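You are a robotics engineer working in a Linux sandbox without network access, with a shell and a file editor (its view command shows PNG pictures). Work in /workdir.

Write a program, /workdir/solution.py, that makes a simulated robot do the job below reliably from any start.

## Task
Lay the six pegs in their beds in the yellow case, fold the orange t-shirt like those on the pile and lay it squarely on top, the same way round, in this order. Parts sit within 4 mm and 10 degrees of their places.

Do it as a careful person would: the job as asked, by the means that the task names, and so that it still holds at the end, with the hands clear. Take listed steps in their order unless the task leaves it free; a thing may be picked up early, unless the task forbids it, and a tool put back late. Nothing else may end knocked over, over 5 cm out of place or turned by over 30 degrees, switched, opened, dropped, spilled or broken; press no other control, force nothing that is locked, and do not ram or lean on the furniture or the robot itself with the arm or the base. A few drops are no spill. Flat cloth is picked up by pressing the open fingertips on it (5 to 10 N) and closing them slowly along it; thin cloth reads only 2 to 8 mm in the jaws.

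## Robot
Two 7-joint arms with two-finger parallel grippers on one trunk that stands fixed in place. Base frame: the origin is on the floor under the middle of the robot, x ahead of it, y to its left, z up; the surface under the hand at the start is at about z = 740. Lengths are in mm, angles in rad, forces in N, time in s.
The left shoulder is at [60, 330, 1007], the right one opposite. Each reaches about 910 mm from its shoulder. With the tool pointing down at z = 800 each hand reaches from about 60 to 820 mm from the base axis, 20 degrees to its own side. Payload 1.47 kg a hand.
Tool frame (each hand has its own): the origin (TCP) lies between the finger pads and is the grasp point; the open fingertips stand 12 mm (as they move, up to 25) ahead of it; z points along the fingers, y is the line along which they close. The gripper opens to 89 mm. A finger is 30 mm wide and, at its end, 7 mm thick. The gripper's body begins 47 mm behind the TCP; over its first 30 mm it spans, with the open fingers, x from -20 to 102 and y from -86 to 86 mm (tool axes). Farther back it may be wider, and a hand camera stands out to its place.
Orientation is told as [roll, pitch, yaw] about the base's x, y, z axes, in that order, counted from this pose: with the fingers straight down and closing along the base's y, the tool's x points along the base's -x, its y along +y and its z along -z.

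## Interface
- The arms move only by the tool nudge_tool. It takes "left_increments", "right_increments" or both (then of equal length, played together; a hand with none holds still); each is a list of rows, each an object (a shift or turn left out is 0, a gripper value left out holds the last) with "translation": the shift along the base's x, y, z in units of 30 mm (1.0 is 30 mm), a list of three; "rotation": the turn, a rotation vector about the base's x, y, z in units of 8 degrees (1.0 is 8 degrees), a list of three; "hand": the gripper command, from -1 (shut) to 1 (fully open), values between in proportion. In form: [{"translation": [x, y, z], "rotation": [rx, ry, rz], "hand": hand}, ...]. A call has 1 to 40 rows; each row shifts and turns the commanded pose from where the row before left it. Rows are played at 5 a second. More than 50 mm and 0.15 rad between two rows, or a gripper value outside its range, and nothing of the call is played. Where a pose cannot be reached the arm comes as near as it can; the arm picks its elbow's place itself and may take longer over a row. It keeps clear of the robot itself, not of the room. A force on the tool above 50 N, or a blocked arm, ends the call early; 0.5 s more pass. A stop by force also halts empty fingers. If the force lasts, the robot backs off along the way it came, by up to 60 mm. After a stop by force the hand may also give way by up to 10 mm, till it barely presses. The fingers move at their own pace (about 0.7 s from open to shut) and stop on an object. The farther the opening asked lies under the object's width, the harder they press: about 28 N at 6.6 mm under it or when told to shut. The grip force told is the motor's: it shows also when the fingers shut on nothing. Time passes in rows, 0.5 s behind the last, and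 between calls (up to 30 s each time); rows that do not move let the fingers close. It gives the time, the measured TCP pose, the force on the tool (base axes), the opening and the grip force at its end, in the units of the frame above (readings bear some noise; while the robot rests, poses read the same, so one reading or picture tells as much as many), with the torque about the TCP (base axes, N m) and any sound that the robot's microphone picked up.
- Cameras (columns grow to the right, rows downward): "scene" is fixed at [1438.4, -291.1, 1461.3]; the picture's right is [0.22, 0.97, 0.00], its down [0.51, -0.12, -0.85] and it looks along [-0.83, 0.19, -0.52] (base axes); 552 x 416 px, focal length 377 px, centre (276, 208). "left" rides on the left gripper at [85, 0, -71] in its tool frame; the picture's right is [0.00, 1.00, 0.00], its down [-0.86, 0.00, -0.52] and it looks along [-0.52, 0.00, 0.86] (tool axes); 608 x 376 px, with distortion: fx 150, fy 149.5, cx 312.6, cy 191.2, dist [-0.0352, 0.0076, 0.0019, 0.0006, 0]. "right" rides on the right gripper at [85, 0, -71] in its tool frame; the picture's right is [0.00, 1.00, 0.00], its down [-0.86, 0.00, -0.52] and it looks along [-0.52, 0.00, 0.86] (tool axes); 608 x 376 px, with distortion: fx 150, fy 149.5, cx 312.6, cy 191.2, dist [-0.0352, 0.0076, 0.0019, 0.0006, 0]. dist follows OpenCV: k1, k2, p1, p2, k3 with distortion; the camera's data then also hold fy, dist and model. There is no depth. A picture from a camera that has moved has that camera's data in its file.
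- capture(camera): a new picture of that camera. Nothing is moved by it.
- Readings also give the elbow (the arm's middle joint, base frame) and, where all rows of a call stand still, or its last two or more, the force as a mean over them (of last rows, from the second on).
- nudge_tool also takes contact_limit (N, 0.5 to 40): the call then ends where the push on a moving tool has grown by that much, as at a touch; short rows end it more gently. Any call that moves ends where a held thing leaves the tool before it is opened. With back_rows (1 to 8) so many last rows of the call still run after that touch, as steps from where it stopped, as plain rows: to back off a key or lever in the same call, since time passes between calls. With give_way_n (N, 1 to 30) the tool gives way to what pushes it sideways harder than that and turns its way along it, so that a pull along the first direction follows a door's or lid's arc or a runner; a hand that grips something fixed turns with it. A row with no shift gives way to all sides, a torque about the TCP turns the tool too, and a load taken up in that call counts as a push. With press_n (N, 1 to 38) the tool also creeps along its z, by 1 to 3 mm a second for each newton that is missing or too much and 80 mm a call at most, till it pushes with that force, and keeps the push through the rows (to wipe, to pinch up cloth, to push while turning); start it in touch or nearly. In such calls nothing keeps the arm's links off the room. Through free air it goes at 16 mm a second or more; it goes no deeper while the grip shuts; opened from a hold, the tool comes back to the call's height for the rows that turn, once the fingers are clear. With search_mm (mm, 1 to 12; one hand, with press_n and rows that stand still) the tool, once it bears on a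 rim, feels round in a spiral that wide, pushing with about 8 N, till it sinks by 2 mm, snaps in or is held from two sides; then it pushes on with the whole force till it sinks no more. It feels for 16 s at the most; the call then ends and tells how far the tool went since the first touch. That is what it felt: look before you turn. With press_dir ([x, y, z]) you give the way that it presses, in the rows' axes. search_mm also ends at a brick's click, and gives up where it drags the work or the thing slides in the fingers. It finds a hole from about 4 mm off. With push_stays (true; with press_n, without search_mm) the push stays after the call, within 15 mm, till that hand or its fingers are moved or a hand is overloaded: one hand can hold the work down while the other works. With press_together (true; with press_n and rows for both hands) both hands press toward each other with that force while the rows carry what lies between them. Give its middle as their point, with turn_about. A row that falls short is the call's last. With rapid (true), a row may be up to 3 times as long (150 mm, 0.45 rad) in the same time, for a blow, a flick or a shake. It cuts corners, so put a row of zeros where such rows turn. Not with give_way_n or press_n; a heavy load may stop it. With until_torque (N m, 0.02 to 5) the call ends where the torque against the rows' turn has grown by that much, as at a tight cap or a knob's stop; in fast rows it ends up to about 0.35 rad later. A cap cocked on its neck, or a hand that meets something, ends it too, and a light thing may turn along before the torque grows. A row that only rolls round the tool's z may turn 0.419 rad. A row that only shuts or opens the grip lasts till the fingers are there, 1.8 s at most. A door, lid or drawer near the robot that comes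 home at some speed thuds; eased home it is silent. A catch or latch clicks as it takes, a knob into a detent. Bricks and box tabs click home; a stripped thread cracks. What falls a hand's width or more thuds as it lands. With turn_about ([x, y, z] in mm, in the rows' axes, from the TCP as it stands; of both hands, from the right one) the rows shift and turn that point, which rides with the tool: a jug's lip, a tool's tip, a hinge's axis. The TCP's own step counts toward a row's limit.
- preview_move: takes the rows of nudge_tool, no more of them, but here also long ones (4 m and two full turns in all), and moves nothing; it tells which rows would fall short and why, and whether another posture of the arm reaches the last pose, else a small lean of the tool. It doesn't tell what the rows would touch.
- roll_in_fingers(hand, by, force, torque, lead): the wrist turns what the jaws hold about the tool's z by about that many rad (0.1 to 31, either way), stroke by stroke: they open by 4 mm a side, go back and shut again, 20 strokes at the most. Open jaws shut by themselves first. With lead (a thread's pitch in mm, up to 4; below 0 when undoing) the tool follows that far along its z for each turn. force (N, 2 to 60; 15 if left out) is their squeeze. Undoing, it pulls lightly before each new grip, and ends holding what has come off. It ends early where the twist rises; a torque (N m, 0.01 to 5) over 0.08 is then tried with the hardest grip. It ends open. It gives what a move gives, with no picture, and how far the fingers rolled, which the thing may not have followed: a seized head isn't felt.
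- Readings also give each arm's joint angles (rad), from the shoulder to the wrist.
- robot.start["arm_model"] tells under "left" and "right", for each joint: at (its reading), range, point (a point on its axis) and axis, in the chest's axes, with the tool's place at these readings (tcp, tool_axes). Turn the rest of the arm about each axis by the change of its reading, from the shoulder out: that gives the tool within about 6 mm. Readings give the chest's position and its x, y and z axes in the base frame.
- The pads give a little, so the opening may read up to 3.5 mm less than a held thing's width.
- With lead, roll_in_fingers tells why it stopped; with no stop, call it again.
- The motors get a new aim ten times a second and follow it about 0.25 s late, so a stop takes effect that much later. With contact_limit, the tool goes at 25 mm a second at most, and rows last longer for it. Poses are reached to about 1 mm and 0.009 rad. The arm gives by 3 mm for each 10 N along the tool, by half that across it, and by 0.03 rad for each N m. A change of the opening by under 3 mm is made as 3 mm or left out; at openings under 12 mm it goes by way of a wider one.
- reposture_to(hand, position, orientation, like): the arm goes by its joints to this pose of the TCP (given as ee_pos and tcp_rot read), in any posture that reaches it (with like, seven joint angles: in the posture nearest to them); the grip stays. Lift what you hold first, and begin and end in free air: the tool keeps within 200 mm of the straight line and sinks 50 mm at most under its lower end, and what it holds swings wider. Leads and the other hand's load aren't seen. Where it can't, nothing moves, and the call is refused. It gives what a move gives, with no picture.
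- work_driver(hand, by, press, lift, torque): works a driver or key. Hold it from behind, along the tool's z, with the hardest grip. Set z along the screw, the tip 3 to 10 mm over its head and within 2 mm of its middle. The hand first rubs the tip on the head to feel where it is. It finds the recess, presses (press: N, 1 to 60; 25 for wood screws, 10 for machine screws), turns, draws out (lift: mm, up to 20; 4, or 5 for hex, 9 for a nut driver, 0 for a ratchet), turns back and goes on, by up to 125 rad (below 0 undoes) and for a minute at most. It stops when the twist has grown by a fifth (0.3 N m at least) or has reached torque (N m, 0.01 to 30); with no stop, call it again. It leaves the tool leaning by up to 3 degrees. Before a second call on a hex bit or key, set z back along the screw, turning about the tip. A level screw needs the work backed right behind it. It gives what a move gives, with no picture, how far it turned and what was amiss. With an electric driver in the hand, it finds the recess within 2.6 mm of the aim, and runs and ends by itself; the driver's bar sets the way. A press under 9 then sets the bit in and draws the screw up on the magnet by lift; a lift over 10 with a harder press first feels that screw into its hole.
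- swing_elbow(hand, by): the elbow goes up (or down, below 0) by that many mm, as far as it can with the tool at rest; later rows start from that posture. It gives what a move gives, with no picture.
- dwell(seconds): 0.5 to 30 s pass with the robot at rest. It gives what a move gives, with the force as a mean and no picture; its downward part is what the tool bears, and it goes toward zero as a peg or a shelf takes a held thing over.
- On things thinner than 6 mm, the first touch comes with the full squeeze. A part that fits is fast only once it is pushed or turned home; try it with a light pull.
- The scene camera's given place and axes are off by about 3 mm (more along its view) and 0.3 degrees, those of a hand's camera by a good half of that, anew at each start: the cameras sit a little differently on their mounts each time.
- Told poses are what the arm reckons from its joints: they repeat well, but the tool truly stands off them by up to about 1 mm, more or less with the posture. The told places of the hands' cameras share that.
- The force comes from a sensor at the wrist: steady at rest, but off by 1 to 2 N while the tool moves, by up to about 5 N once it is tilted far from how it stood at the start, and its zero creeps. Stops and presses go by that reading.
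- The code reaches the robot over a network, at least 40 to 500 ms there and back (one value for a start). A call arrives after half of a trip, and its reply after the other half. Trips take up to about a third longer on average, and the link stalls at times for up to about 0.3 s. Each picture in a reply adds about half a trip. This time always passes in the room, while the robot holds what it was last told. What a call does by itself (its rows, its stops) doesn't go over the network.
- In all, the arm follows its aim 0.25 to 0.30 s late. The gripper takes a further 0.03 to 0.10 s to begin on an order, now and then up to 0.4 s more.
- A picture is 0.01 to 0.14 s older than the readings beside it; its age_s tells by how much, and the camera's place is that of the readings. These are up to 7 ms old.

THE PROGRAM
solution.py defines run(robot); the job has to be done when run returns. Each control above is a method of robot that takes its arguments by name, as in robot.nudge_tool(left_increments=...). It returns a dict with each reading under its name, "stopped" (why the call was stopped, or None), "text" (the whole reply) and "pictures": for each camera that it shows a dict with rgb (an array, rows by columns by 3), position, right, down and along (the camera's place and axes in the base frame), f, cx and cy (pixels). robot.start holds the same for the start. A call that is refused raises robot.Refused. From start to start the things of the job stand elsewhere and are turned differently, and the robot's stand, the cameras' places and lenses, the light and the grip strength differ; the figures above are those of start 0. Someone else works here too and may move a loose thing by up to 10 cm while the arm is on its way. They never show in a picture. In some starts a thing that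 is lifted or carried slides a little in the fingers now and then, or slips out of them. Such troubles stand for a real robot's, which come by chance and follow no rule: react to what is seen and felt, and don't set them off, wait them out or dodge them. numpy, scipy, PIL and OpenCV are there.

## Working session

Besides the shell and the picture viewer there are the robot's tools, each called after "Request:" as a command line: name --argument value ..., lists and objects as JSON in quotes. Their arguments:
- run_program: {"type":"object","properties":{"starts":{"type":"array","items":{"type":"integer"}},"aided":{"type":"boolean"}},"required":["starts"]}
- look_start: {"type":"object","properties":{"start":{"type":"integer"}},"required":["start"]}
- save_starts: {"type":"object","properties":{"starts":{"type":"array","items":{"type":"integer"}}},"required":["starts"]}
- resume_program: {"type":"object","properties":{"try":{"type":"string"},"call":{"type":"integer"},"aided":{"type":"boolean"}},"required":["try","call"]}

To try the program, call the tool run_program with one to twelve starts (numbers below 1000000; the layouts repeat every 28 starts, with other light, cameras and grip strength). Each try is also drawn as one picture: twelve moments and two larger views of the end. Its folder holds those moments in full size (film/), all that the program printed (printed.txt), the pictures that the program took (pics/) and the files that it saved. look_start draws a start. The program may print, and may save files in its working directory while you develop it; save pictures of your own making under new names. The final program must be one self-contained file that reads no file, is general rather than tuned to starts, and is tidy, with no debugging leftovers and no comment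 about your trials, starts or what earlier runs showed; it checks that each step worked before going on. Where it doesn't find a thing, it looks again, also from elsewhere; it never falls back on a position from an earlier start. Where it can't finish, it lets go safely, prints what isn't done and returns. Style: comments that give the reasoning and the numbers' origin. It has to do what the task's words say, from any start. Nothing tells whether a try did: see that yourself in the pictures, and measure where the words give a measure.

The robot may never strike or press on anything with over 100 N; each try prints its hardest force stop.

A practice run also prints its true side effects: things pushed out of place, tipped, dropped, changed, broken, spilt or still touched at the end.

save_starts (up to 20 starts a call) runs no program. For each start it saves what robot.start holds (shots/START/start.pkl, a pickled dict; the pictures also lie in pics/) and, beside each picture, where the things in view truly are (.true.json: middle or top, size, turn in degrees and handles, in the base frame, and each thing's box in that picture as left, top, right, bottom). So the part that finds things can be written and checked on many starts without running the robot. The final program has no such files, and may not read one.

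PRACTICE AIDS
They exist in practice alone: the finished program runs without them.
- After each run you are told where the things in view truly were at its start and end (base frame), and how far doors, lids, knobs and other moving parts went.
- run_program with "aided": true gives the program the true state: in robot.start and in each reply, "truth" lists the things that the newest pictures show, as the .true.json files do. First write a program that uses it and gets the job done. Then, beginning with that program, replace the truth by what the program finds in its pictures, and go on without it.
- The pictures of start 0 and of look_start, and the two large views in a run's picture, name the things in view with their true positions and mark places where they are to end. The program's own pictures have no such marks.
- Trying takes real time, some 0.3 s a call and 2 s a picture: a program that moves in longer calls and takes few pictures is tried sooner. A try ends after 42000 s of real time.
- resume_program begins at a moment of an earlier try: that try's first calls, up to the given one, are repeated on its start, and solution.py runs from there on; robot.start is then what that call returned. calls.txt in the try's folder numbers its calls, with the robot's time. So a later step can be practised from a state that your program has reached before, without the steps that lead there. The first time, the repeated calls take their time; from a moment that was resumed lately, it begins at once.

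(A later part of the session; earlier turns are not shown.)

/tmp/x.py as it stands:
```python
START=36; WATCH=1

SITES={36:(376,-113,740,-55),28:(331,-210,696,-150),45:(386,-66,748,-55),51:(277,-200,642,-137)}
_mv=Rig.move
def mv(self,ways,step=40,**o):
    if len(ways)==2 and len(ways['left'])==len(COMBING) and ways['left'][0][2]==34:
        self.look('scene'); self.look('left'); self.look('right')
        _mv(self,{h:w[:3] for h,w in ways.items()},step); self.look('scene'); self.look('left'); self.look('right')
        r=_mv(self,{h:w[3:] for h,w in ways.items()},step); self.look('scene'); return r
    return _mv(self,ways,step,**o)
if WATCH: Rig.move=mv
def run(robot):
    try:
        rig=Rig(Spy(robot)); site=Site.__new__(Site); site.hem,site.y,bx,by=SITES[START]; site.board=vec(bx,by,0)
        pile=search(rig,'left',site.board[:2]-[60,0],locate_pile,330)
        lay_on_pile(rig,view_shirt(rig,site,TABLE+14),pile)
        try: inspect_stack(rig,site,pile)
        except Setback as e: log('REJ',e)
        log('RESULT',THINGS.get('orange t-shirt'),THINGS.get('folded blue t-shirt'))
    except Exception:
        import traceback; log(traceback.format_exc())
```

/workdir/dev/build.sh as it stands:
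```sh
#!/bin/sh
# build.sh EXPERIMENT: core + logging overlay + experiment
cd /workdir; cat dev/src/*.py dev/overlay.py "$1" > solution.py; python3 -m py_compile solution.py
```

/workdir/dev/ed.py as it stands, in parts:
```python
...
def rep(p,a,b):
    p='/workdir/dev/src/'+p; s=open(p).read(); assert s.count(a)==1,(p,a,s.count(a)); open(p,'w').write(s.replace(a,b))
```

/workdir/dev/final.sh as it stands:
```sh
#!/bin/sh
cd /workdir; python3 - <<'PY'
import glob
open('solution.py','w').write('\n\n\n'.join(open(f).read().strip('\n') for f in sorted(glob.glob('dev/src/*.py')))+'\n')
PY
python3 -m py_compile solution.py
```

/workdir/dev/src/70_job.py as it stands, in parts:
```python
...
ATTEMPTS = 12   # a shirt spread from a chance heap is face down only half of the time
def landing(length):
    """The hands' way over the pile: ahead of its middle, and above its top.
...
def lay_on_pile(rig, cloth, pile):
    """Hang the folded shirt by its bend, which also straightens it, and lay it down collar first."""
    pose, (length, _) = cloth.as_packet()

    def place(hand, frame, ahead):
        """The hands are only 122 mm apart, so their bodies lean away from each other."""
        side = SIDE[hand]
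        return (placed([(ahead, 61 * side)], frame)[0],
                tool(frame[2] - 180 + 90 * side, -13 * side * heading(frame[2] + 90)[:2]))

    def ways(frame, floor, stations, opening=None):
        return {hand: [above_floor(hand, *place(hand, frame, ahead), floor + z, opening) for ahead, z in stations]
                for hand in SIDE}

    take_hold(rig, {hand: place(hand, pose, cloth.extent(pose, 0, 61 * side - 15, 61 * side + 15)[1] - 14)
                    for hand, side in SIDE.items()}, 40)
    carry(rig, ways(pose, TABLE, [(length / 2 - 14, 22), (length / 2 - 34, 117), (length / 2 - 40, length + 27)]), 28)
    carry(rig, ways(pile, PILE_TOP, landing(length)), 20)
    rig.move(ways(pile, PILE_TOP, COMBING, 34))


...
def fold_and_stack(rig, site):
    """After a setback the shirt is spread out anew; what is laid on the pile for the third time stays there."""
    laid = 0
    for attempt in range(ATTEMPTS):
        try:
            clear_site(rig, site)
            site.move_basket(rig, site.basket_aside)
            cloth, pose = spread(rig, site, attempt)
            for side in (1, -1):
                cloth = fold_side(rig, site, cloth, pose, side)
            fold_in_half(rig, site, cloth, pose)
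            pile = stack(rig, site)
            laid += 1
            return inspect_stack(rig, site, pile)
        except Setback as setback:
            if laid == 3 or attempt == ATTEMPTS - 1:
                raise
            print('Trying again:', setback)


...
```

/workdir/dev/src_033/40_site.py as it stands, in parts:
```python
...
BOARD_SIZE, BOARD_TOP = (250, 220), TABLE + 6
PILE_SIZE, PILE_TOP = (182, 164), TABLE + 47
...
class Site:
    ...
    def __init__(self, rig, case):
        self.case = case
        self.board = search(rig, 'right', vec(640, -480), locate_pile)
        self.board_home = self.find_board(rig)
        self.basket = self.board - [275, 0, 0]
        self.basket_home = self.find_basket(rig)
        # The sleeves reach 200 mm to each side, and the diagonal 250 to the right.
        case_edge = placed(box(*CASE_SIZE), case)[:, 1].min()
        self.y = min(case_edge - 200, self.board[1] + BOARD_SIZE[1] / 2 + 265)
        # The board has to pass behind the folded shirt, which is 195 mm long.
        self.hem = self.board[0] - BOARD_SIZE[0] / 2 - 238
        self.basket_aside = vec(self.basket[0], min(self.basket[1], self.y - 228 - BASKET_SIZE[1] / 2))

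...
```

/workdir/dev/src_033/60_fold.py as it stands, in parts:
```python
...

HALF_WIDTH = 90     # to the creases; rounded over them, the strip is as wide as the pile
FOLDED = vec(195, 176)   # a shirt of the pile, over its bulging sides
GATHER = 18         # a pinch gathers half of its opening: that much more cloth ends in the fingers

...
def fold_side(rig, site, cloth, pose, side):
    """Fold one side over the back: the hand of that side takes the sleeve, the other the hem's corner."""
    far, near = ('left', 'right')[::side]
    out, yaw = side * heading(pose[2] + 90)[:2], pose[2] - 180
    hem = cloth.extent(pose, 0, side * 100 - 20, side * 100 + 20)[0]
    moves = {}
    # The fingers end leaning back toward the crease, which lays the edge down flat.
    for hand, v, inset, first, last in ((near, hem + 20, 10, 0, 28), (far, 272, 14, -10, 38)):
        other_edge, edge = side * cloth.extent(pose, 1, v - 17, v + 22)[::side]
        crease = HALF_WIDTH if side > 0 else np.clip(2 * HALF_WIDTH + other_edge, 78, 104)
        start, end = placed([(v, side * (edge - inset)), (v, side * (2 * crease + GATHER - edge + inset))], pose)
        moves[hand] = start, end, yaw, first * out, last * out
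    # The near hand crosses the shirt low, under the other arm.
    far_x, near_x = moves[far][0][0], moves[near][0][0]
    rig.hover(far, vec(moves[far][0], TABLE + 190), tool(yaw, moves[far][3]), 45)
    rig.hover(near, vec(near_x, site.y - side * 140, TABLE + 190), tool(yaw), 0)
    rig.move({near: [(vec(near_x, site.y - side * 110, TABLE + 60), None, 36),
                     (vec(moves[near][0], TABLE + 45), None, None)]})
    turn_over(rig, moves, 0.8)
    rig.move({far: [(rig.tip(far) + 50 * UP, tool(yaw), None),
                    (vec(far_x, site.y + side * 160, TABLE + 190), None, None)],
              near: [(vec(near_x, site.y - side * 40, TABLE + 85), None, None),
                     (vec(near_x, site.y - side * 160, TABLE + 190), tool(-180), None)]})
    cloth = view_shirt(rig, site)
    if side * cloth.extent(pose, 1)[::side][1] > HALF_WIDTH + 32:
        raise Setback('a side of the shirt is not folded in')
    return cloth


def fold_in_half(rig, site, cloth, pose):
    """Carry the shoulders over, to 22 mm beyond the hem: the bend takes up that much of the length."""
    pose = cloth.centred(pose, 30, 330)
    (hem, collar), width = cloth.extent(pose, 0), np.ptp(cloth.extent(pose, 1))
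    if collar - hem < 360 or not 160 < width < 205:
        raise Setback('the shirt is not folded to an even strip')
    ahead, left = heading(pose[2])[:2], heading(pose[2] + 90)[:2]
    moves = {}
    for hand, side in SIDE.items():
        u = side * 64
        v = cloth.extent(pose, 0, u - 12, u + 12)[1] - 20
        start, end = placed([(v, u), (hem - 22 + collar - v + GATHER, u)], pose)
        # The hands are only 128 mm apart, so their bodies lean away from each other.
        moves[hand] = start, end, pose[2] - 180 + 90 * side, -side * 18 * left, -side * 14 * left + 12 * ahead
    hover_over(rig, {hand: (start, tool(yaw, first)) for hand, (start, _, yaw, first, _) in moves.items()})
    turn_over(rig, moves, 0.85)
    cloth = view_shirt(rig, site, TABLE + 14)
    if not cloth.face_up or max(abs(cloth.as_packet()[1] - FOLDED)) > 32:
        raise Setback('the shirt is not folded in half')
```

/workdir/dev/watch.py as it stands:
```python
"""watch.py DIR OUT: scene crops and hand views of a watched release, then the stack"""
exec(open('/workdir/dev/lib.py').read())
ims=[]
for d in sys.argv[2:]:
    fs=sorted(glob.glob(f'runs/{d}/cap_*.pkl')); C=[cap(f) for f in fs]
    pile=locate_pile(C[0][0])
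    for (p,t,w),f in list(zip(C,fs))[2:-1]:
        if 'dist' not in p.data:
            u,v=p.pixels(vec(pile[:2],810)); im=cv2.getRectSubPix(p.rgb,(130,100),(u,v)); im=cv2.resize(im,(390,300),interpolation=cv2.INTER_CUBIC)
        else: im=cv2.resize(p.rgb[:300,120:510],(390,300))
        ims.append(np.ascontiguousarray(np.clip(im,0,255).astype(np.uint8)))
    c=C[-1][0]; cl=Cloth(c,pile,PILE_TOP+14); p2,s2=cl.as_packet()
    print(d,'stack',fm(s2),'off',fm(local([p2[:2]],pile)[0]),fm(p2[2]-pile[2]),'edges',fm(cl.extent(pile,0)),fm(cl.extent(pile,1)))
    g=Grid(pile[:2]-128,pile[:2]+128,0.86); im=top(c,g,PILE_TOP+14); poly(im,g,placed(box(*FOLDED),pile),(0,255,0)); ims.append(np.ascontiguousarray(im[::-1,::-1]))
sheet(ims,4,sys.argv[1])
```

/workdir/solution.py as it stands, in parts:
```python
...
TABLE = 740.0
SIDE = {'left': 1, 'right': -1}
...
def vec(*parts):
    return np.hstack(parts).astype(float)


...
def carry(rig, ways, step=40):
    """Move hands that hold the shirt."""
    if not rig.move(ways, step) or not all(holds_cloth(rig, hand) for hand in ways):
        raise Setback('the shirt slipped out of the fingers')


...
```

```bash
cd /workdir; cat dev/src/20_see.py dev/src/30_pegs.py
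```

```text
# ---------------------------------------------------------------- seeing

class Picture:
    """A picture with its camera; the mount is that camera's error in the tool's axes."""

    def __init__(self, data, opening=None, mount=(0, 0, 0)):
        self.data = data
        self.rgb = np.asarray(data['rgb'], np.float32)
        self.position = vec(data['position'])
        self.axes = np.array([data['right'], data['down'], data['along']], float)
        self.focal = vec(data['f'], data.get('fy', data['f']))
        self.centre = vec(data['cx'], data['cy'])
        self.dist = vec(data.get('dist', np.zeros(5)))
        self.hidden = np.zeros(self.rgb.shape[:2], np.uint8)
        if opening is not None:
            tool_axes = self.axes.T @ np.array([[0, 1, 0], [-0.856, 0, -0.517], [-0.517, 0, 0.856]])
            tcp = self.position - tool_axes @ CAMERA
            self.position += tool_axes @ mount
            self.hide_gripper(tcp, tool_axes, opening)

    def hide_gripper(self, tcp, axes, opening):
        """Mark what a hand's camera shows of its own gripper, with 2.5 mm to spare."""
        self.hidden[292:] = 1
        lead = np.interp(opening, (35, 50, 70, OPEN), (TIP, 23, 18.5, 12.5))
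        # Depth behind the tips, half width and outer face of a finger and of its linkage.
        for parts in (((-2.5, 14, 10), (35, 17.5, 17)), ((30, 17.5, 17), (60, 17.5, 36))):
            for side in (-1, 1):
                corners = [(x, side * (opening / 2 + y), lead - back)
                           for back, half, outer in parts for x in (-half, half) for y in (-2.5, outer)]
                hull = cv2.convexHull(self.pixels(tcp + corners @ axes.T).astype(np.int32))
                cv2.fillConvexPoly(self.hidden, hull, 1)

    def pixels(self, points):
        seen = (points - self.position) @ self.axes.T
        x, y = (seen[..., i] / np.maximum(seen[..., 2], 1.0) for i in (0, 1))
        k1, k2, p1, p2, k3 = self.dist
        r2 = x * x + y * y
        radial = 1 + r2 * (k1 + r2 * (k2 + r2 * k3))
        bent = np.stack([x * radial + 2 * p1 * x * y + p2 * (r2 + 2 * x * x),
                         y * radial + 2 * p2 * x * y + p1 * (r2 + 2 * y * y)], axis=-1)
        return np.clip(self.centre + self.focal * bent, -9, 9999)

    def sample(self, image, points):
        """The image's values at a 2-D array of places; NaN where they are not seen."""
        u, v = np.moveaxis(self.pixels(points).astype(np.float32), -1, 0)
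        values = cv2.remap(np.asarray(image, np.float32), u, v, cv2.INTER_LINEAR, borderMode=cv2.BORDER_REPLICATE)
        values[cv2.remap(self.hidden, u, v, cv2.INTER_NEAREST, borderValue=1) > 0] = np.nan
        return values

    def warmth(self):
        """Red less blue. Being linear, it keeps a blurred edge in its place."""
        return (self.rgb[..., 0] - self.rgb[..., 2]) / 200

    def blueness(self):
        r, g, b = np.moveaxis(self.rgb, -1, 0)
        return (b - np.maximum(r, 0.8 * g)) / (b + r + 30)

    def yellowness(self):
        r, g, b = np.moveaxis(self.rgb, -1, 0)
        return (np.minimum(r, g) - b) / (np.maximum(r, g) + 30) - np.maximum(r - 1.3 * g, 0) / (r + 30)

    def redness(self):
        return (self.rgb[..., 0] - self.rgb[..., 1]) / (self.rgb[..., 0] + 30)

    def whiteness(self):
        """In any light, white has more blue than the table, wood and the floor have."""
        blue = self.rgb[..., 2] - 0.7 * self.rgb[..., 1]
        return blue / np.percentile(blue, 95)

    def orangeness(self):
        """Above 0 on the shirt: the limit on green lies halfway between it and wood, in any light."""
        r, g, _ = np.moveaxis(self.rgb, -1, 0)
        return 0.38 + 0.0015 * r - (g + 3) / (r + 3)


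def grown(mask, size):
    return cv2.dilate(mask.astype(np.uint8), np.ones((size, size), np.uint8)) > 0


class Grid:
    """A level raster over the table: rows go along x, columns along y."""

    def __init__(self, low, high, pitch):
        self.low, self.pitch = vec(low), pitch
        self.xy = np.stack(np.meshgrid(*(np.arange(a, b, pitch) for a, b in zip(low, high)),
                                       indexing='ij'), axis=-1).astype(float)
        self.shape = self.xy.shape[:2]

    def view(self, picture, image, z):
        """The image as if all that it shows lay at the height z."""
        return picture.sample(image, np.dstack([self.xy, np.full(self.shape, z)]))

    def draw(self, *polygons):
        mask = np.zeros(self.shape, np.uint8)
        for polygon in polygons:
            cells = (np.asarray(polygon)[:, 1::-1] - self.low[::-1]) / self.pitch
            cv2.fillPoly(mask, [np.round(cells * 8).astype(np.int32)], 1, shift=3)
        return mask > 0


def placed(points, pose):
    """Points of a thing's own frame, for a thing at the pose (x, y, yaw)."""
    return pose[:2] + np.asarray(points, float) @ np.array([heading(pose[2])[:2], heading(pose[2] + 90)[:2]])


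def local(points, pose):
    """Places as seen from a pose: the inverse of placed()."""
    return placed(np.asarray(points, float) - pose[:2], vec(0, 0, -pose[2]))


def box(length, width):
    return np.array([[-1, -1], [1, -1], [1, 1], [-1, 1]]) * [length / 2, width / 2]


def within(points, pose, size, margin=0):
    """Which of these places lie in a box at the pose."""
    return np.all(np.abs(local(points, pose)) < vec(size) / 2 + margin, axis=1)


def find_boxes(grid, score, size, margin, count, yaws=range(0, 180, 6), hollow=False):
    """Poses of boxes of this size, or of their rims, that score higher than the band round them.

    Gives up to count pairs (contrast, pose), the best first. The weakest side
    of the band counts most, so that a strip of something larger is no match.
    Places without a score (NaN) are left out, up to half of the box.
    """
    reach = grid.pitch * np.ceil((norm(size) / 2 + 1.5 * margin) / grid.pitch)
    stamp = Grid([-reach] * 2, [reach + 0.1] * 2, grid.pitch)
    known = np.dstack([np.nan_to_num(score), ~np.isnan(score)]).astype(np.float32)
    contrasts = []
    for yaw in yaws:
        pose = vec(0, 0, yaw)
        inner = stamp.draw(placed(box(*(vec(size) - 3)), pose))
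        if hollow:
            inner &= ~stamp.draw(placed(box(*(vec(size) - 2 * margin)), pose))
        band = stamp.draw(placed(box(*(vec(size) + 2 * margin)), pose))
        band &= ~stamp.draw(placed(box(*size), pose))
        left = stamp.xy @ heading(yaw + 90)[:2] > 0
        sums = [cv2.filter2D(known, -1, (m / m.sum()).astype(np.float32), borderType=cv2.BORDER_CONSTANT)
                for m in (inner, band & left, band & ~left)]
        means = [both[..., 0] / np.maximum(both[..., 1], 0.5) for both in sums]
        contrasts.append(means[0] - 0.75 * np.maximum(*means[1:]) - 0.25 * np.minimum(*means[1:]))
    best, best_yaw = np.max(contrasts, axis=0), vec(*yaws)[np.argmax(contrasts, axis=0)]
    border = int(min(size) / 2 / grid.pitch)
    best = np.pad(best[border:-border, border:-border], border, constant_values=-1)
    found = []
    for _ in range(count):
        cell = np.unravel_index(np.argmax(best), best.shape)
        found.append((best[cell], vec(grid.xy[cell], best_yaw[cell])))
        best[grid.draw(placed(box(*(1.7 * vec(size))), found[-1][1]))] = -1
    return found


def edge(normal, points):
    """Rows (u, v, normal's u, normal's v) of points on one side of an outline."""
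    points = np.array(list(points), float)
    return np.column_stack([points, np.tile(normal, (len(points), 1))])


def box_edges(length, width, corner):
    """The sides of a box, without its rounded corners."""
    along, across = (np.arange(corner - half, half - corner, 3) for half in (length / 2, width / 2))
    return np.vstack([edge((s, 0), ((s * length / 2, v) for v in across)) for s in (1, -1)]
                     + [edge((0, s), ((u, s * width / 2) for u in along)) for s in (1, -1)])


def fit_prism(picture, score, edges, bottom, top, pose, searches):
    """Fit an upright prism's silhouette to the places where the score falls.

    Each of the searches is how far to either side an edge is looked for. Length
    and width are left free, so that blur or a camera that is a little higher
    than told do not shift the result. Gives the pose, the two apparent scales
    and the share of the visible outline that has an edge (1 mm off counts half).
    """
    points, normals = edges[:, :2], edges[:, 2:]
    half = np.abs(points).max(axis=0)
    pose, swell, share = vec(pose), np.zeros(2), 0.0
    for search in searches:
        p = placed(points * (1 + swell / half), pose)
        n = placed(normals, vec(0, 0, pose[2]))
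        # Where a side faces the camera, its foot bounds the silhouette.
        z = np.where(np.sum(n * (picture.position[:2] - p), axis=1) > 0, bottom, top)
        offsets = np.arange(-search - 1, search + 1.01, 0.25)
        line = p[:, None] + offsets[:, None] * n[:, None]
        values = picture.sample(score, np.dstack([line, np.broadcast_to(z[:, None], line.shape[:2])]))
        seen = ~np.isnan(values).any(axis=1)
        if seen.sum() < 12:
            return pose, 1 + swell / half, 0.0
        fall = np.maximum(values[seen, :-8] - values[seen, 8:], 0)
        peak = fall.max(axis=1)
        crest = np.maximum(fall - 0.7 * peak[:, None], 0) + 1e-9
        miss = crest @ offsets[4:-4] / crest.sum(axis=1)
        turning = points[:, 0] * normals[:, 1] - points[:, 1] * normals[:, 0]
        slopes = np.column_stack([n, turning / 50, points * normals / half])[seen]
        strength = np.clip(peak / (np.percentile(peak, 60) + 1e-9), 0, 1) ** 2
        stiffness = np.diag([0.02, 0.02, 0.02, 0.5, 0.5])
        change, spread = np.zeros(5), 2.0 * search
        for _ in range(7):
            weight = strength / (1 + ((miss - slopes @ change) / spread) ** 2)
            change = np.linalg.solve(slopes.T * weight @ slopes + stiffness,
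                                     slopes.T * weight @ miss - stiffness @ vec(0, 0, 0, swell))
            spread = max(spread / 2, 0.25 * search)
        pose += vec(change[:2], np.degrees(change[2] / 50))
        swell += change[3:]
        share = np.mean((peak > 0.04) / (1 + (miss - slopes @ change) ** 2))
    return pose, 1 + swell / half, share


# ---------------------------------------------------------------- the pegs

# Shapes as measured in rectified pictures of the hand's camera. A bed is 79 by
# 22 mm and 4 mm deep, which leaves a peg 1.5 mm of play to each side.
CASE_SIZE, CASE_TOP, BED_FLOOR = (184, 140), TABLE + 15, TABLE + 11
CASE_EDGES = box_edges(*CASE_SIZE, 4)
BEDS = np.array([(u, v) for u in (-44, 44) for v in (-44, 0, 44)])
# A peg's head is at +u. Its legs taper so little that they tell nothing of its
# place along u, so their normals are taken as square to it.
PEG_HEIGHT, TRAY_FLOOR = 16, TABLE + 4
PEG_EDGES = np.vstack([edge((0, s), ((u, s * np.interp(u, (-38, 12), (6.1, 9)))
                                     for u in np.arange(-34, 31, 2.5))) for s in (1, -1)]
                      + [edge((1, 0), ((37, v) for v in np.linspace(-4, 4, 6))),
                         edge((-1, 0), ((-37, v) for v in (-5.2, -4.4, -3.6, 3.6, 4.4, 5.2)))])
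PEG_GRASP = 10      # from the middle toward the head, whose sides are parallel
PEG_BELOW = 6.5     # so much stays below the fingertips: the bed's depth and 2.5 mm
# A bench 120 mm high stands just left of the table. At the first height the whole
# hand clears it, at the second the fingers' linkage; lower, the hand feels its way.
ABOVE_BENCH, CARRYING = TABLE + 130, TABLE + 75


def across(pose):
    """Axes for jaws that shut across this pose's length.

    Of the two yaws, take the one with the camera away from the bench and well
    away from the wrist's stop.
    """
    return tool(nearest_turn(pose[2], -245, 180))


def in_frame(pose, frame):
    """A pose as seen from another, for things that look alike when turned by half."""
    return vec(local([pose[:2]], frame)[0], nearest_turn(pose[2] - frame[2], 0, 180))


def lies_on(peg, case):
    return within([peg[:2]], case, CASE_SIZE, 5)[0]


def look_down(rig, pose, ahead=0):
    """A picture from straight above a pose, or from so much ahead of it."""
    axes = across(pose)
    rig.go('left', vec(pose[:2] + (ahead - CAMERA[0]) * axes[:2, 0], ABOVE_BENCH), axes)
    return rig.look('left')


def without_pegs(picture, image):
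    return np.where(grown(picture.blueness() > 0.15, 5), np.nan, image)


def fit_case(picture, case, search):
    return fit_prism(picture, without_pegs(picture, picture.warmth()), CASE_EDGES, TABLE, CASE_TOP, case,
                     [search, search, 3, 2, 2])


def locate_case(picture, near, spread=230):
    """The case's exact pose, with the yaw that is nearest to the one it had."""
    grid = Grid(near[:2] - spread, near[:2] + spread, 2.5)
    # The case's yellowness is about 0.5, that of the table and of wood under 0.3.
    score = np.clip(grid.view(picture, without_pegs(picture, picture.yellowness()), CASE_TOP - 4), 0.2, 0.6) - 0.2
    (contrast, found), = find_boxes(grid, score, CASE_SIZE, 14, 1)
    case, scales, share = fit_case(picture, vec(found[:2], nearest_turn(found[2], near[2], 180)), 9)
    if contrast < 0.05 or share < 0.7 or max(abs(scales - 1)) > 0.05:
        raise Setback('the case is not in view')
    return case


def locate_pegs(picture, grid, bottom):
    """Poses of the pegs that lie at about this height, with the yaw toward the head."""
    score = np.clip(grid.view(picture, picture.blueness(), bottom + 12) * 5 - 0.4, 0, 1)
    pegs = []
    for contrast, pose in find_boxes(grid, score, (76, 17), 9, 8):
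        if contrast > 0.3:
            peg, _, share = max((fit_prism(picture, -picture.warmth(), PEG_EDGES, bottom, bottom + PEG_HEIGHT,
                                           pose + [0, 0, turn], [6, 4, 2, 2]) for turn in (0, 180)),
                                key=lambda fit: fit[2])
            if share > 0.68 and all(norm(peg[:2] - other[:2]) > 10 for other in pegs):
                pegs.append(peg)
    return pegs


def survey(rig, middle, turn):
    """A wide picture round the middle, from another side for each turn."""
    shift, height = [((0, 0), 260), ((0, -60), 380), ((-90, 60), 300), ((90, 20), 300), ((0, -200), 340)][turn % 5]
    # The camera stands 85 mm right of the tips and sees more to its left.
    rig.go('left', vec(middle + shift + [0, 40], TABLE + height), tool(-270))
    return rig.look('left')


def search_case(rig, near):
    for turn in range(5):
        try:
            return locate_case(survey(rig, near[:2] + [80, 0], turn), near, 380)
        except Setback:
            pass
    raise Setback('the case was not found')


def calibrate(rig, case):
    """Find how the left camera sits on its mount, for it may be 4 mm off.

    Two pictures of the case, half a turn apart: a level error shifts them in
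    opposite ways, and one in height changes the case's apparent size.
    """
    shots = []
    for yaw in (-90, -270):
        rig.go('left', vec(case[:2], ABOVE_BENCH), tool(yaw))
        picture = rig.look('left')
        shots.append((picture.data, locate_case(picture, case)))
    mount = np.zeros(3)
    for _ in range(3):
        fits = [fit_case(Picture(data, rig.opening('left'), mount), seen, 4) for data, seen in shots]
        scale = np.mean([scales for _, scales, _ in fits])
        mount += rig.axes('left').T @ vec((fits[0][0] - fits[1][0])[:2] / 2,
                                          (picture.position[2] - CASE_TOP) * (1 / scale - 1))
    if norm(mount[:2]) > 7:
        raise Setback('the case has been moved')
    rig.mount['left'] = mount


def inspect_case(rig, case):
    """The case's pose, its empty beds, and the pegs that lie on it outside a bed."""
    # The camera sees only 20 degrees beyond the vertical, hence the 30 mm.
    picture = look_down(rig, case, 30)
    seen = locate_case(picture, case)
    if norm(seen[:2] - case[:2]) > 12 or abs(seen[2] - case[2]) > 12:
        picture = look_down(rig, seen, 30)
        seen = locate_case(picture, seen)
    empty, astray = BEDS.tolist(), []
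    for peg in locate_pegs(picture, Grid(seen[:2] - 160, seen[:2] + 160, 1.5), BED_FLOOR + 1):
        u, v, turn = in_frame(peg, seen)
        # The bed's play, and 1 mm for the measurement.
        beds = [bed for bed in empty if abs(u - bed[0]) < 2.6 and abs(v - bed[1]) < 2.5 and abs(turn) < 4]
        if beds:
            empty.remove(beds[0])
        elif lies_on(peg, seen):
            astray.append(peg)
    return seen, empty, astray


def find_loose_peg(rig, case, turn):
    """A peg beside the case, seen from straight above: the nearest, or after setbacks another."""
    grid = Grid(case[:2] - [260, 330], case[:2] + [440, 330], 2.5)
    picture = survey(rig, case[:2] + [110, 0], turn)
    pegs = sorted((peg for peg in locate_pegs(picture, grid, TRAY_FLOOR) if not lies_on(peg, case)),
                  key=lambda peg: peg[0])
    for peg in np.roll(pegs, -turn, axis=0):
        near = locate_pegs(look_down(rig, peg), Grid(peg[:2] - 75, peg[:2] + 75, 1.5), TRAY_FLOOR)
        near = [pose for pose in near if norm(pose[:2] - peg[:2]) < 12]
        if near:
            return near[0]
    raise Setback('no peg is in view')


def holds_peg(rig):
    return 12 < rig.opening('left') < 23


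def pick_peg(rig, peg, on_case, opening):
    """Take a peg; gives the hand's axes and the way from its tips to the middle of the peg's underside."""
    floor = CASE_TOP if on_case else TRAY_FLOOR
    spot = placed([(PEG_GRASP, 0)], peg)[0]
    axes = within_reach('left', vec(spot, floor), across(peg))
    corner = lowest_corner(axes, opening)
    spot += axes[:2, 2] * 2     # the tips pass the peg's middle
    rig.move({'left': [(vec(spot, ABOVE_BENCH), axes, opening), (vec(spot, CARRYING), None, None)]})
    if rig.go('left', vec(spot, floor + 25), step=5, contact_limit=5):
        rig.go('left', vec(spot, TABLE + corner - 3), step=5, contact_limit=3)
    touched = rig.tip('left')[2] - corner
    if touched + corner > floor + 10.5:
        if touched < floor + 20:
            rig.grip(['left'], 42)      # drags aside a peg that lies too close
        raise Setback('the fingers came down on something beside the peg')
    # On the case the fingers touch 4 mm above what a peg in a bed rests on.
    ground = touched - 3 if on_case and touched > CASE_TOP - 4 else min(touched, floor + 1)
    rig.go('left', vec(spot, max(ground + PEG_BELOW + 0.4 * corner, touched + corner + 1)))
    rig.grip(['left'], 8)
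    # The fingers centre the peg between them, so only its place along them can differ.
    along = across(peg)[:2, 0]
    offset = vec(peg[:2] - spot + along * (along @ (spot - rig.tip('left')[:2])), ground - rig.tip('left')[2])
    rig.go('left', vec(spot, CARRYING), step=15)
    if not holds_peg(rig):
        raise Setback('the peg is not in the fingers')
    level = across(peg).T
    return level @ axes, level @ offset


def feel_for_bed(rig, seat, axes):
    """Lower the peg, a little off if need be, till it sinks in; tells whether it may be let go."""
    if not rig.go('left', seat + 12 * UP, axes, step=5, contact_limit=5):
        return False
    for along, aside in ((0, 0), (0, 1.3), (0, -1.3), (1.9, 0), (-1.9, 0), (1.9, 1.3), (-1.9, -1.3), (0, 0)):
        rig.go('left', seat + 7.5 * UP + axes[:, 0] * along + axes[:, 1] * aside, axes)
        if not rig.touch_down('left', seat[2] - 5):
            return False
        # On the bed's rim the peg stands 4 mm high.
        if rig.tip('left')[2] - seat[2] < 2.8:
            break
    # A peg that has tilted in the fingers stands high anywhere; the next inspection decides.
    return True


def seat_peg(rig, case, bed, lean, offset):
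    """Lay the held peg in its bed. The hand keeps its lean, which keeps the peg level."""
    for attempt in range(4):
        axes = across(case) @ lean
        seat = vec(placed([bed], case)[0], BED_FLOOR) - across(case) @ offset
        rig.go('left', vec(seat[:2], CARRYING), axes, step=30)
        if not holds_peg(rig):
            raise Setback('the peg slipped out')
        # From here the hand hides half of the case: enough to tell whether it was moved.
        seen, _, share = fit_case(rig.look('left'), case, 4)
        if attempt > 1 or (share > 0.7 and norm(seen - case) < 4):
            if feel_for_bed(rig, seat, axes) or (attempt > 1 and rig.tip('left')[2] < seat[2] + 25):
                rig.grip(['left'], 26)
                return
            rig.go('left', vec(rig.tip('left')[:2], CARRYING), step=15)
        case = locate_case(look_down(rig, case, 30), case)
    raise Setback('the peg does not go into its bed')


def return_peg(rig, peg):
    """A peg that is still in the hand is set down where it lay, not dropped."""
    if holds_peg(rig):
        rig.go('left', vec(rig.tip('left')[:2], CARRYING), step=15)
        rig.go('left', vec(peg[:2], CARRYING), across(peg), step=30)
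        rig.touch_down('left', TABLE)
        rig.grip(['left'], 28)


def lay_pegs(rig, near):
    """Fill the beds one by one; the case is inspected before and after each peg."""
    case, setbacks = search_case(rig, near), 0
    for _ in range(26):
        peg = None
        try:
            if not rig.mount['left'].any():
                calibrate(rig, case)
            case, empty, astray = inspect_case(rig, case)
            if not empty:
                return case
            # A peg astray goes into the nearest bed. Else those by the bench come
            # first: they get the near pegs, for which the hand need not lean.
            if astray:
                peg = astray[setbacks % len(astray)]
                bed = min(empty, key=lambda b: norm(placed([b], case)[0] - peg[:2]))
            else:
                peg = find_loose_peg(rig, case, setbacks)
                bed = max(empty, key=lambda b: placed([b], case)[0][1])
            # The gaps between pegs are 25 mm wide and a finger is 7 thick.
            seat_peg(rig, case, bed, *pick_peg(rig, peg, bool(astray), 27 if astray or setbacks else 30))
            rig.go('left', vec(rig.tip('left')[:2], ABOVE_BENCH), step=20)
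            setbacks = 0
        except Setback as setback:
            print('Trying again:', setback)
            setbacks += 1
            if peg is not None:
                return_peg(rig, peg)
                rig.go('left', vec(rig.tip('left')[:2], ABOVE_BENCH), step=20)
            case = search_case(rig, case)
    raise Setback('not all the pegs lie in their beds')
```

```bash
cd /workdir; cp -r dev/src dev/src_pre034; python3 - <<'PY'
exec(open('/workdir/dev/ed.py').read())
rep('40_site.py', """        # The board has to pass behind the folded shirt, which is 195 mm long.
        self.hem = self.board[0] - BOARD_SIZE[0] / 2 - 238
""", """        # The board has to pass behind the folded shirt, which is 197 mm long, with 40 mm to spare. Nearer than
        # 310 mm to the robot the hands cannot fold without leaning, so there the hem takes most of that spare.
        edge = self.board[0] - BOARD_SIZE[0] / 2
        self.hem = np.clip(310, edge - 238, edge - 205)
""")
rep('60_fold.py', "HALF_WIDTH = 90     # to the creases; rounded over them, the strip is as wide as the pile\nFOLDED = vec(195, 176)   # a shirt of the pile, over its bulging sides\nGATHER = 18         # a pinch",
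 "HALF_WIDTH = 88         # to the creases; rounded over them, the strip is as wide as the pile\nFOLDED = vec(197, 180)  # a shirt of the pile, over its bulging sides\nGATHER = 18             # a pinch")
rep('60_fold.py', "other_edge, 78, 104)", "other_edge, 76, 102)")
rep('60_fold.py', "not 160 < width < 205", "not 155 < width < 205")
rep('70_job.py', """    carry(rig, ways(pose, TABLE, [(length / 2 - 14, 22), (length / 2 - 34, 117), (length / 2 - 40, length + 27)]), 28)
    carry(rig, ways(pile, PILE_TOP, landing(length)), 20)
""", """    up = ways(pose, TABLE, [(length / 2 - 14, 22), (length / 2 - 34, 117), (length / 2 - 40, length + 27)])
    down = ways(pile, PILE_TOP, landing(length))
    # The pause between two calls comes in front of the pile, where the hanging shirt can stop swinging.
    carry(rig, {hand: up[hand] + down[hand][:1] for hand in SIDE}, 28)
    carry(rig, {hand: down[hand][1:] for hand in SIDE}, 20)
""")
rep('70_job.py', '''    """After a setback the shirt is spread out anew; what is laid on the pile for the third time stays there."""
    laid = 0
    for attempt in range(ATTEMPTS):
        try:
''', '''    """After a setback the shirt is spread out anew. With few attempts left, what lies on the pile stays there."""
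    for attempt in range(ATTEMPTS):
        pile = None
        try:
''')
rep('70_job.py', "            laid += 1\n", "")
rep('70_job.py', "if laid == 3 or attempt == ATTEMPTS - 1:", "if attempt >= ATTEMPTS - (1 if pile is None else 5):")
PY
sh dev/final.sh; awk 'length>120{print FILENAME": "FNR}' solution.py; cat dev/rb.sh; diff -r dev/src_033 dev/src
```

```text
#!/bin/sh
# rb.sh START WATCH [extra python]
cd /workdir; (echo "START=$1; WATCH=$2"; echo "$3"; cat dev/x_r1.py) > /tmp/x.py; sh dev/build.sh /tmp/x.py
diff -r dev/src_033/40_site.py dev/src/40_site.py
190,191c190,193
<         # The board has to pass behind the folded shirt, which is 195 mm long.
<         self.hem = self.board[0] - BOARD_SIZE[0] / 2 - 238
---
>         # The board has to pass behind the folded shirt, which is 197 mm long, with 40 mm to spare. Nearer than
>         # 310 mm to the robot the hands cannot fold without leaning, so there the hem takes most of that spare.
>         edge = self.board[0] - BOARD_SIZE[0] / 2
>         self.hem = np.clip(310, edge - 238, edge - 205)
diff -r dev/src_033/50_spread.py dev/src/50_spread.py
51a52,57
> def above_floor(hand, spot, axes, height, opening):
>     """A waypoint at which the fingers' lowest corner is at this height, however the hand has to lean."""
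>     axes = within_reach(hand, vec(spot, height), axes)
>     return vec(spot, height + lowest_corner(axes, opening or 0)), axes, opening
> 
> 
56,60c62
<         ways = {}
<         for hand in empty:
<             spot, axes = places[hand]
<             axes = within_reach(hand, vec(spot, floor), axes)
<             ways[hand] = [(vec(spot, floor + lowest_corner(axes, opening) + above), axes, opening) for above in heights]
---
>         ways = {hand: [above_floor(hand, *places[hand], floor + above, opening) for above in heights] for hand in empty}
diff -r dev/src_033/60_fold.py dev/src/60_fold.py
3,5c3,5
< HALF_WIDTH = 90     # to the creases; rounded over them, the strip is as wide as the pile
< FOLDED = vec(195, 176)   # a shirt of the pile, over its bulging sides
< GATHER = 18         # a pinch gathers half of its opening: that much more cloth ends in the fingers
---
> HALF_WIDTH = 88         # to the creases; rounded over them, the strip is as wide as the pile
> FOLDED = vec(197, 180)  # a shirt of the pile, over its bulging sides
> GATHER = 18             # a pinch gathers half of its opening: that much more cloth ends in the fingers
27c27
<         crease = HALF_WIDTH if side > 0 else np.clip(2 * HALF_WIDTH + other_edge, 78, 104)
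---
>         crease = HALF_WIDTH if side > 0 else np.clip(2 * HALF_WIDTH + other_edge, 76, 102)
51c51
<     if collar - hem < 360 or not 160 < width < 205:
---
>     if collar - hem < 360 or not 155 < width < 205:
diff -r dev/src_033/70_job.py dev/src/70_job.py
13c13,17
<     return (-160, length + 10), (-146, length - 22), (-69, length - 33), (-14, 120), (16, 80), (44, 40), (63, 20)
---
>     return (-160, length + 6), (-148, length - 26), (-72, length - 37), (-17, 115), (13, 75), (41, 35), (61, 15)
> 
> 
> # The fingers open and comb out over the bend, just above the shirt's 20 mm, so as not to drag its top layer.
> COMBING = (61, 16), (61, 18), (61, 20), (76, 23), (91, 24), (106, 26), (116, 58)
26,28c30,32
<     def follow(frame, floor, stations, step):
<         carry(rig, {hand: [(vec(spot, floor + z), axes, None) for ahead, z in stations
<                            for spot, axes in [place(hand, frame, ahead)]] for hand in SIDE}, step)
---
>     def ways(frame, floor, stations, opening=None):
>         return {hand: [above_floor(hand, *place(hand, frame, ahead), floor + z, opening) for ahead, z in stations]
>                 for hand in SIDE}
32,36c36,41
<     follow(pose, TABLE, [(length / 2 - 14, 25), (length / 2 - 34, 120), (length / 2 - 40, length + 30)], 28)
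<     follow(pile, PILE_TOP, landing(length), 20)
<     # The opened fingers comb out over the bend before they rise.
<     rig.move({hand: [(rig.tip(hand) + ahead * heading(pile[2]) + up * UP, rig.axes(hand), 34) for ahead, up in
<                      ((0, 1), (0, 2), (0, 3), (15, 5), (30, 6), (45, 8), (55, 40))] for hand in SIDE})
---
>     up = ways(pose, TABLE, [(length / 2 - 14, 22), (length / 2 - 34, 117), (length / 2 - 40, length + 27)])
>     down = ways(pile, PILE_TOP, landing(length))
>     # The pause between two calls comes in front of the pile, where the hanging shirt can stop swinging.
>     carry(rig, {hand: up[hand] + down[hand][:1] for hand in SIDE}, 28)
>     carry(rig, {hand: down[hand][1:] for hand in SIDE}, 20)
>     rig.move(ways(pile, PILE_TOP, COMBING, 34))
107,108c112
<     """After a setback the shirt is spread out anew; what is laid on the pile for the third time stays there."""
<     laid = 0
---
>     """After a setback the shirt is spread out anew. With few attempts left, what lies on the pile stays there."""
109a114
>         pile = None
118d122
<             laid += 1
121c125
<             if laid == 3 or attempt == ATTEMPTS - 1:
---
>             if attempt >= ATTEMPTS - (1 if pile is None else 5):
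```

```bash
cd /workdir; cat dev/x_r1.py; sh dev/rb.sh 36 0; ls tries | tail -5
```

```text
SITES={36:(376,-113,740,-55),28:(331,-210,696,-150),45:(386,-66,748,-55),51:(277,-200,642,-137)}
_mv=Rig.move
def mv(self,ways,step=40,**o):
    if len(ways)==2 and len(ways['left'])==len(COMBING) and ways['left'][0][2]==34:
        self.look('scene'); self.look('left'); self.look('right')
        _mv(self,{h:w[:3] for h,w in ways.items()},step); self.look('scene'); self.look('left'); self.look('right')
        r=_mv(self,{h:w[3:] for h,w in ways.items()},step); self.look('scene'); return r
    return _mv(self,ways,step,**o)
if WATCH: Rig.move=mv
def run(robot):
    try:
        rig=Rig(Spy(robot)); site=Site.__new__(Site); site.hem,site.y,bx,by=SITES[START]; site.board=vec(bx,by,0)
        pile=search(rig,'left',site.board[:2]-[60,0],locate_pile,330)
        lay_on_pile(rig,view_shirt(rig,site,TABLE+14),pile)
        try: inspect_stack(rig,site,pile)
        except Setback as e: log('REJ',e)
        log('RESULT',THINGS.get('orange t-shirt'),THINGS.get('folded blue t-shirt'))
    except Exception:
        import traceback; log(traceback.format_exc())ls: cannot access 'tries': No such file or directory
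```

Request:
resume_program --try "033_start36" --call 271 --aided true

```text
start 36: the program ran to its end; ended at 652 s after 20 calls; force stops 0; side effects: line tee basket was pushed out of place; picture: runs/035_start36/film.png
truly, at the start (base frame, mm): yellow peg case middle [588.0, 186.0, 747.0], turned 94.0 degrees; blue storm peg middle [720.0, 229.0, 752.0], turned 89.0 degrees; blue storm peg middle [732.0, 323.0, 752.0], turned 76.0 degrees; blue storm peg middle [764.0, 223.0, 752.0], turned -93.0 degrees; blue storm peg middle [776.0, 317.0, 752.0], turned -103.0 degrees; blue storm peg middle [808.0, 218.0, 752.0], turned 87.0 degrees; blue storm peg middle [820.0, 311.0, 752.0], turned 78.0 degrees; orange t-shirt middle [471.0, -420.0, 778.0], its own corners (two of the hem, then the upper outer ends) [[568.0, -391.0, 747.0], [476.0, -385.0, 745.0], [404.0, -346.0, 748.0], [502.0, -516.0, 745.0]], the middle of its top edge [375.0, -458.0, 755.0], 23% lying open; laundry soap bar middle [580.0, 740.0, 875.0], turned -160.0 degrees; small white clothes basket middle [469.0, -431.0, 785.0], turned 88.0 degrees
truly, at the end (base frame, mm): yellow peg case middle [588.0, 186.0, 747.0], turned 94.0 degrees; blue storm peg middle [630.0, 233.0, 759.0], turned 94.0 degrees; blue storm peg middle [586.0, 229.0, 759.0], turned 94.0 degrees; blue storm peg middle [542.0, 227.0, 759.0], turned -86.0 degrees; blue storm peg middle [635.0, 146.0, 759.0], turned -86.0 degrees; blue storm peg middle [592.0, 142.0, 759.0], turned 94.0 degrees; blue storm peg middle [547.0, 138.0, 761.0], turned 94.0 degrees; orange t-shirt middle [750.0, -51.0, 799.0], its own corners (two of the hem, then the upper outer ends) [[670.0, -126.0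, 795.0], [672.0, -16.0, 802.0], [713.0, -37.0, 795.0], [725.0, -97.0, 798.0]], the middle of its top edge [651.0, -35.0, 789.0], 31% lying open; small white clothes basket middle [472.0, -502.0, 785.0], turned 90.0 degrees; peg tray middle [770.0, 270.0, 746.0], turned 83.0 degrees; folded blue t-shirt middle [746.0, -58.0, 776.0], turned 91.0 degrees; folded green t-shirt middle [742.0, -54.0, 756.0], turned 89.0 degrees
```

```bash
cd /workdir; tail -8 runs/035_start36/printed.txt; python3 dev/watch.py tmp/a.png 035_start36; sh dev/final.sh
```

```text
035_start36 stack [192, 190] off [-4, 3] -3 edges [-99, 92] [-89, 101]
```

View /workdir/tmp/a.png

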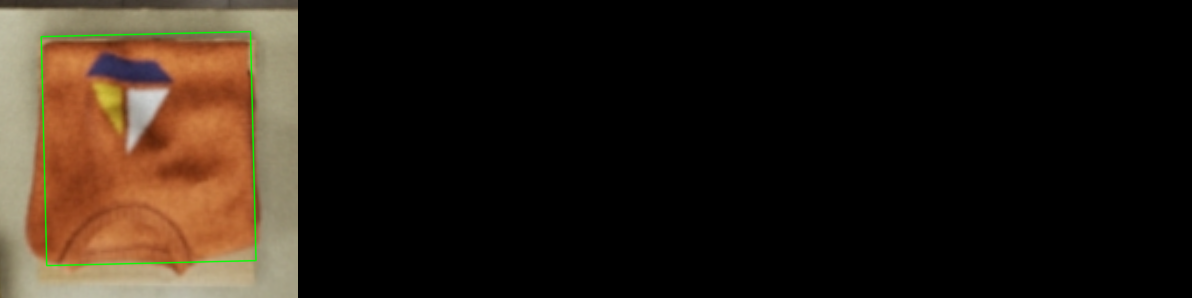

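```bash
cd /workdir; grep -n -i -E "spy|truth|log\(|open\(|pickle" solution.py; wc -l solution.py; cp solution.py dev/final_v2.py; cp -r dev/src dev/src_036
```

```text
1438 solution.py
```

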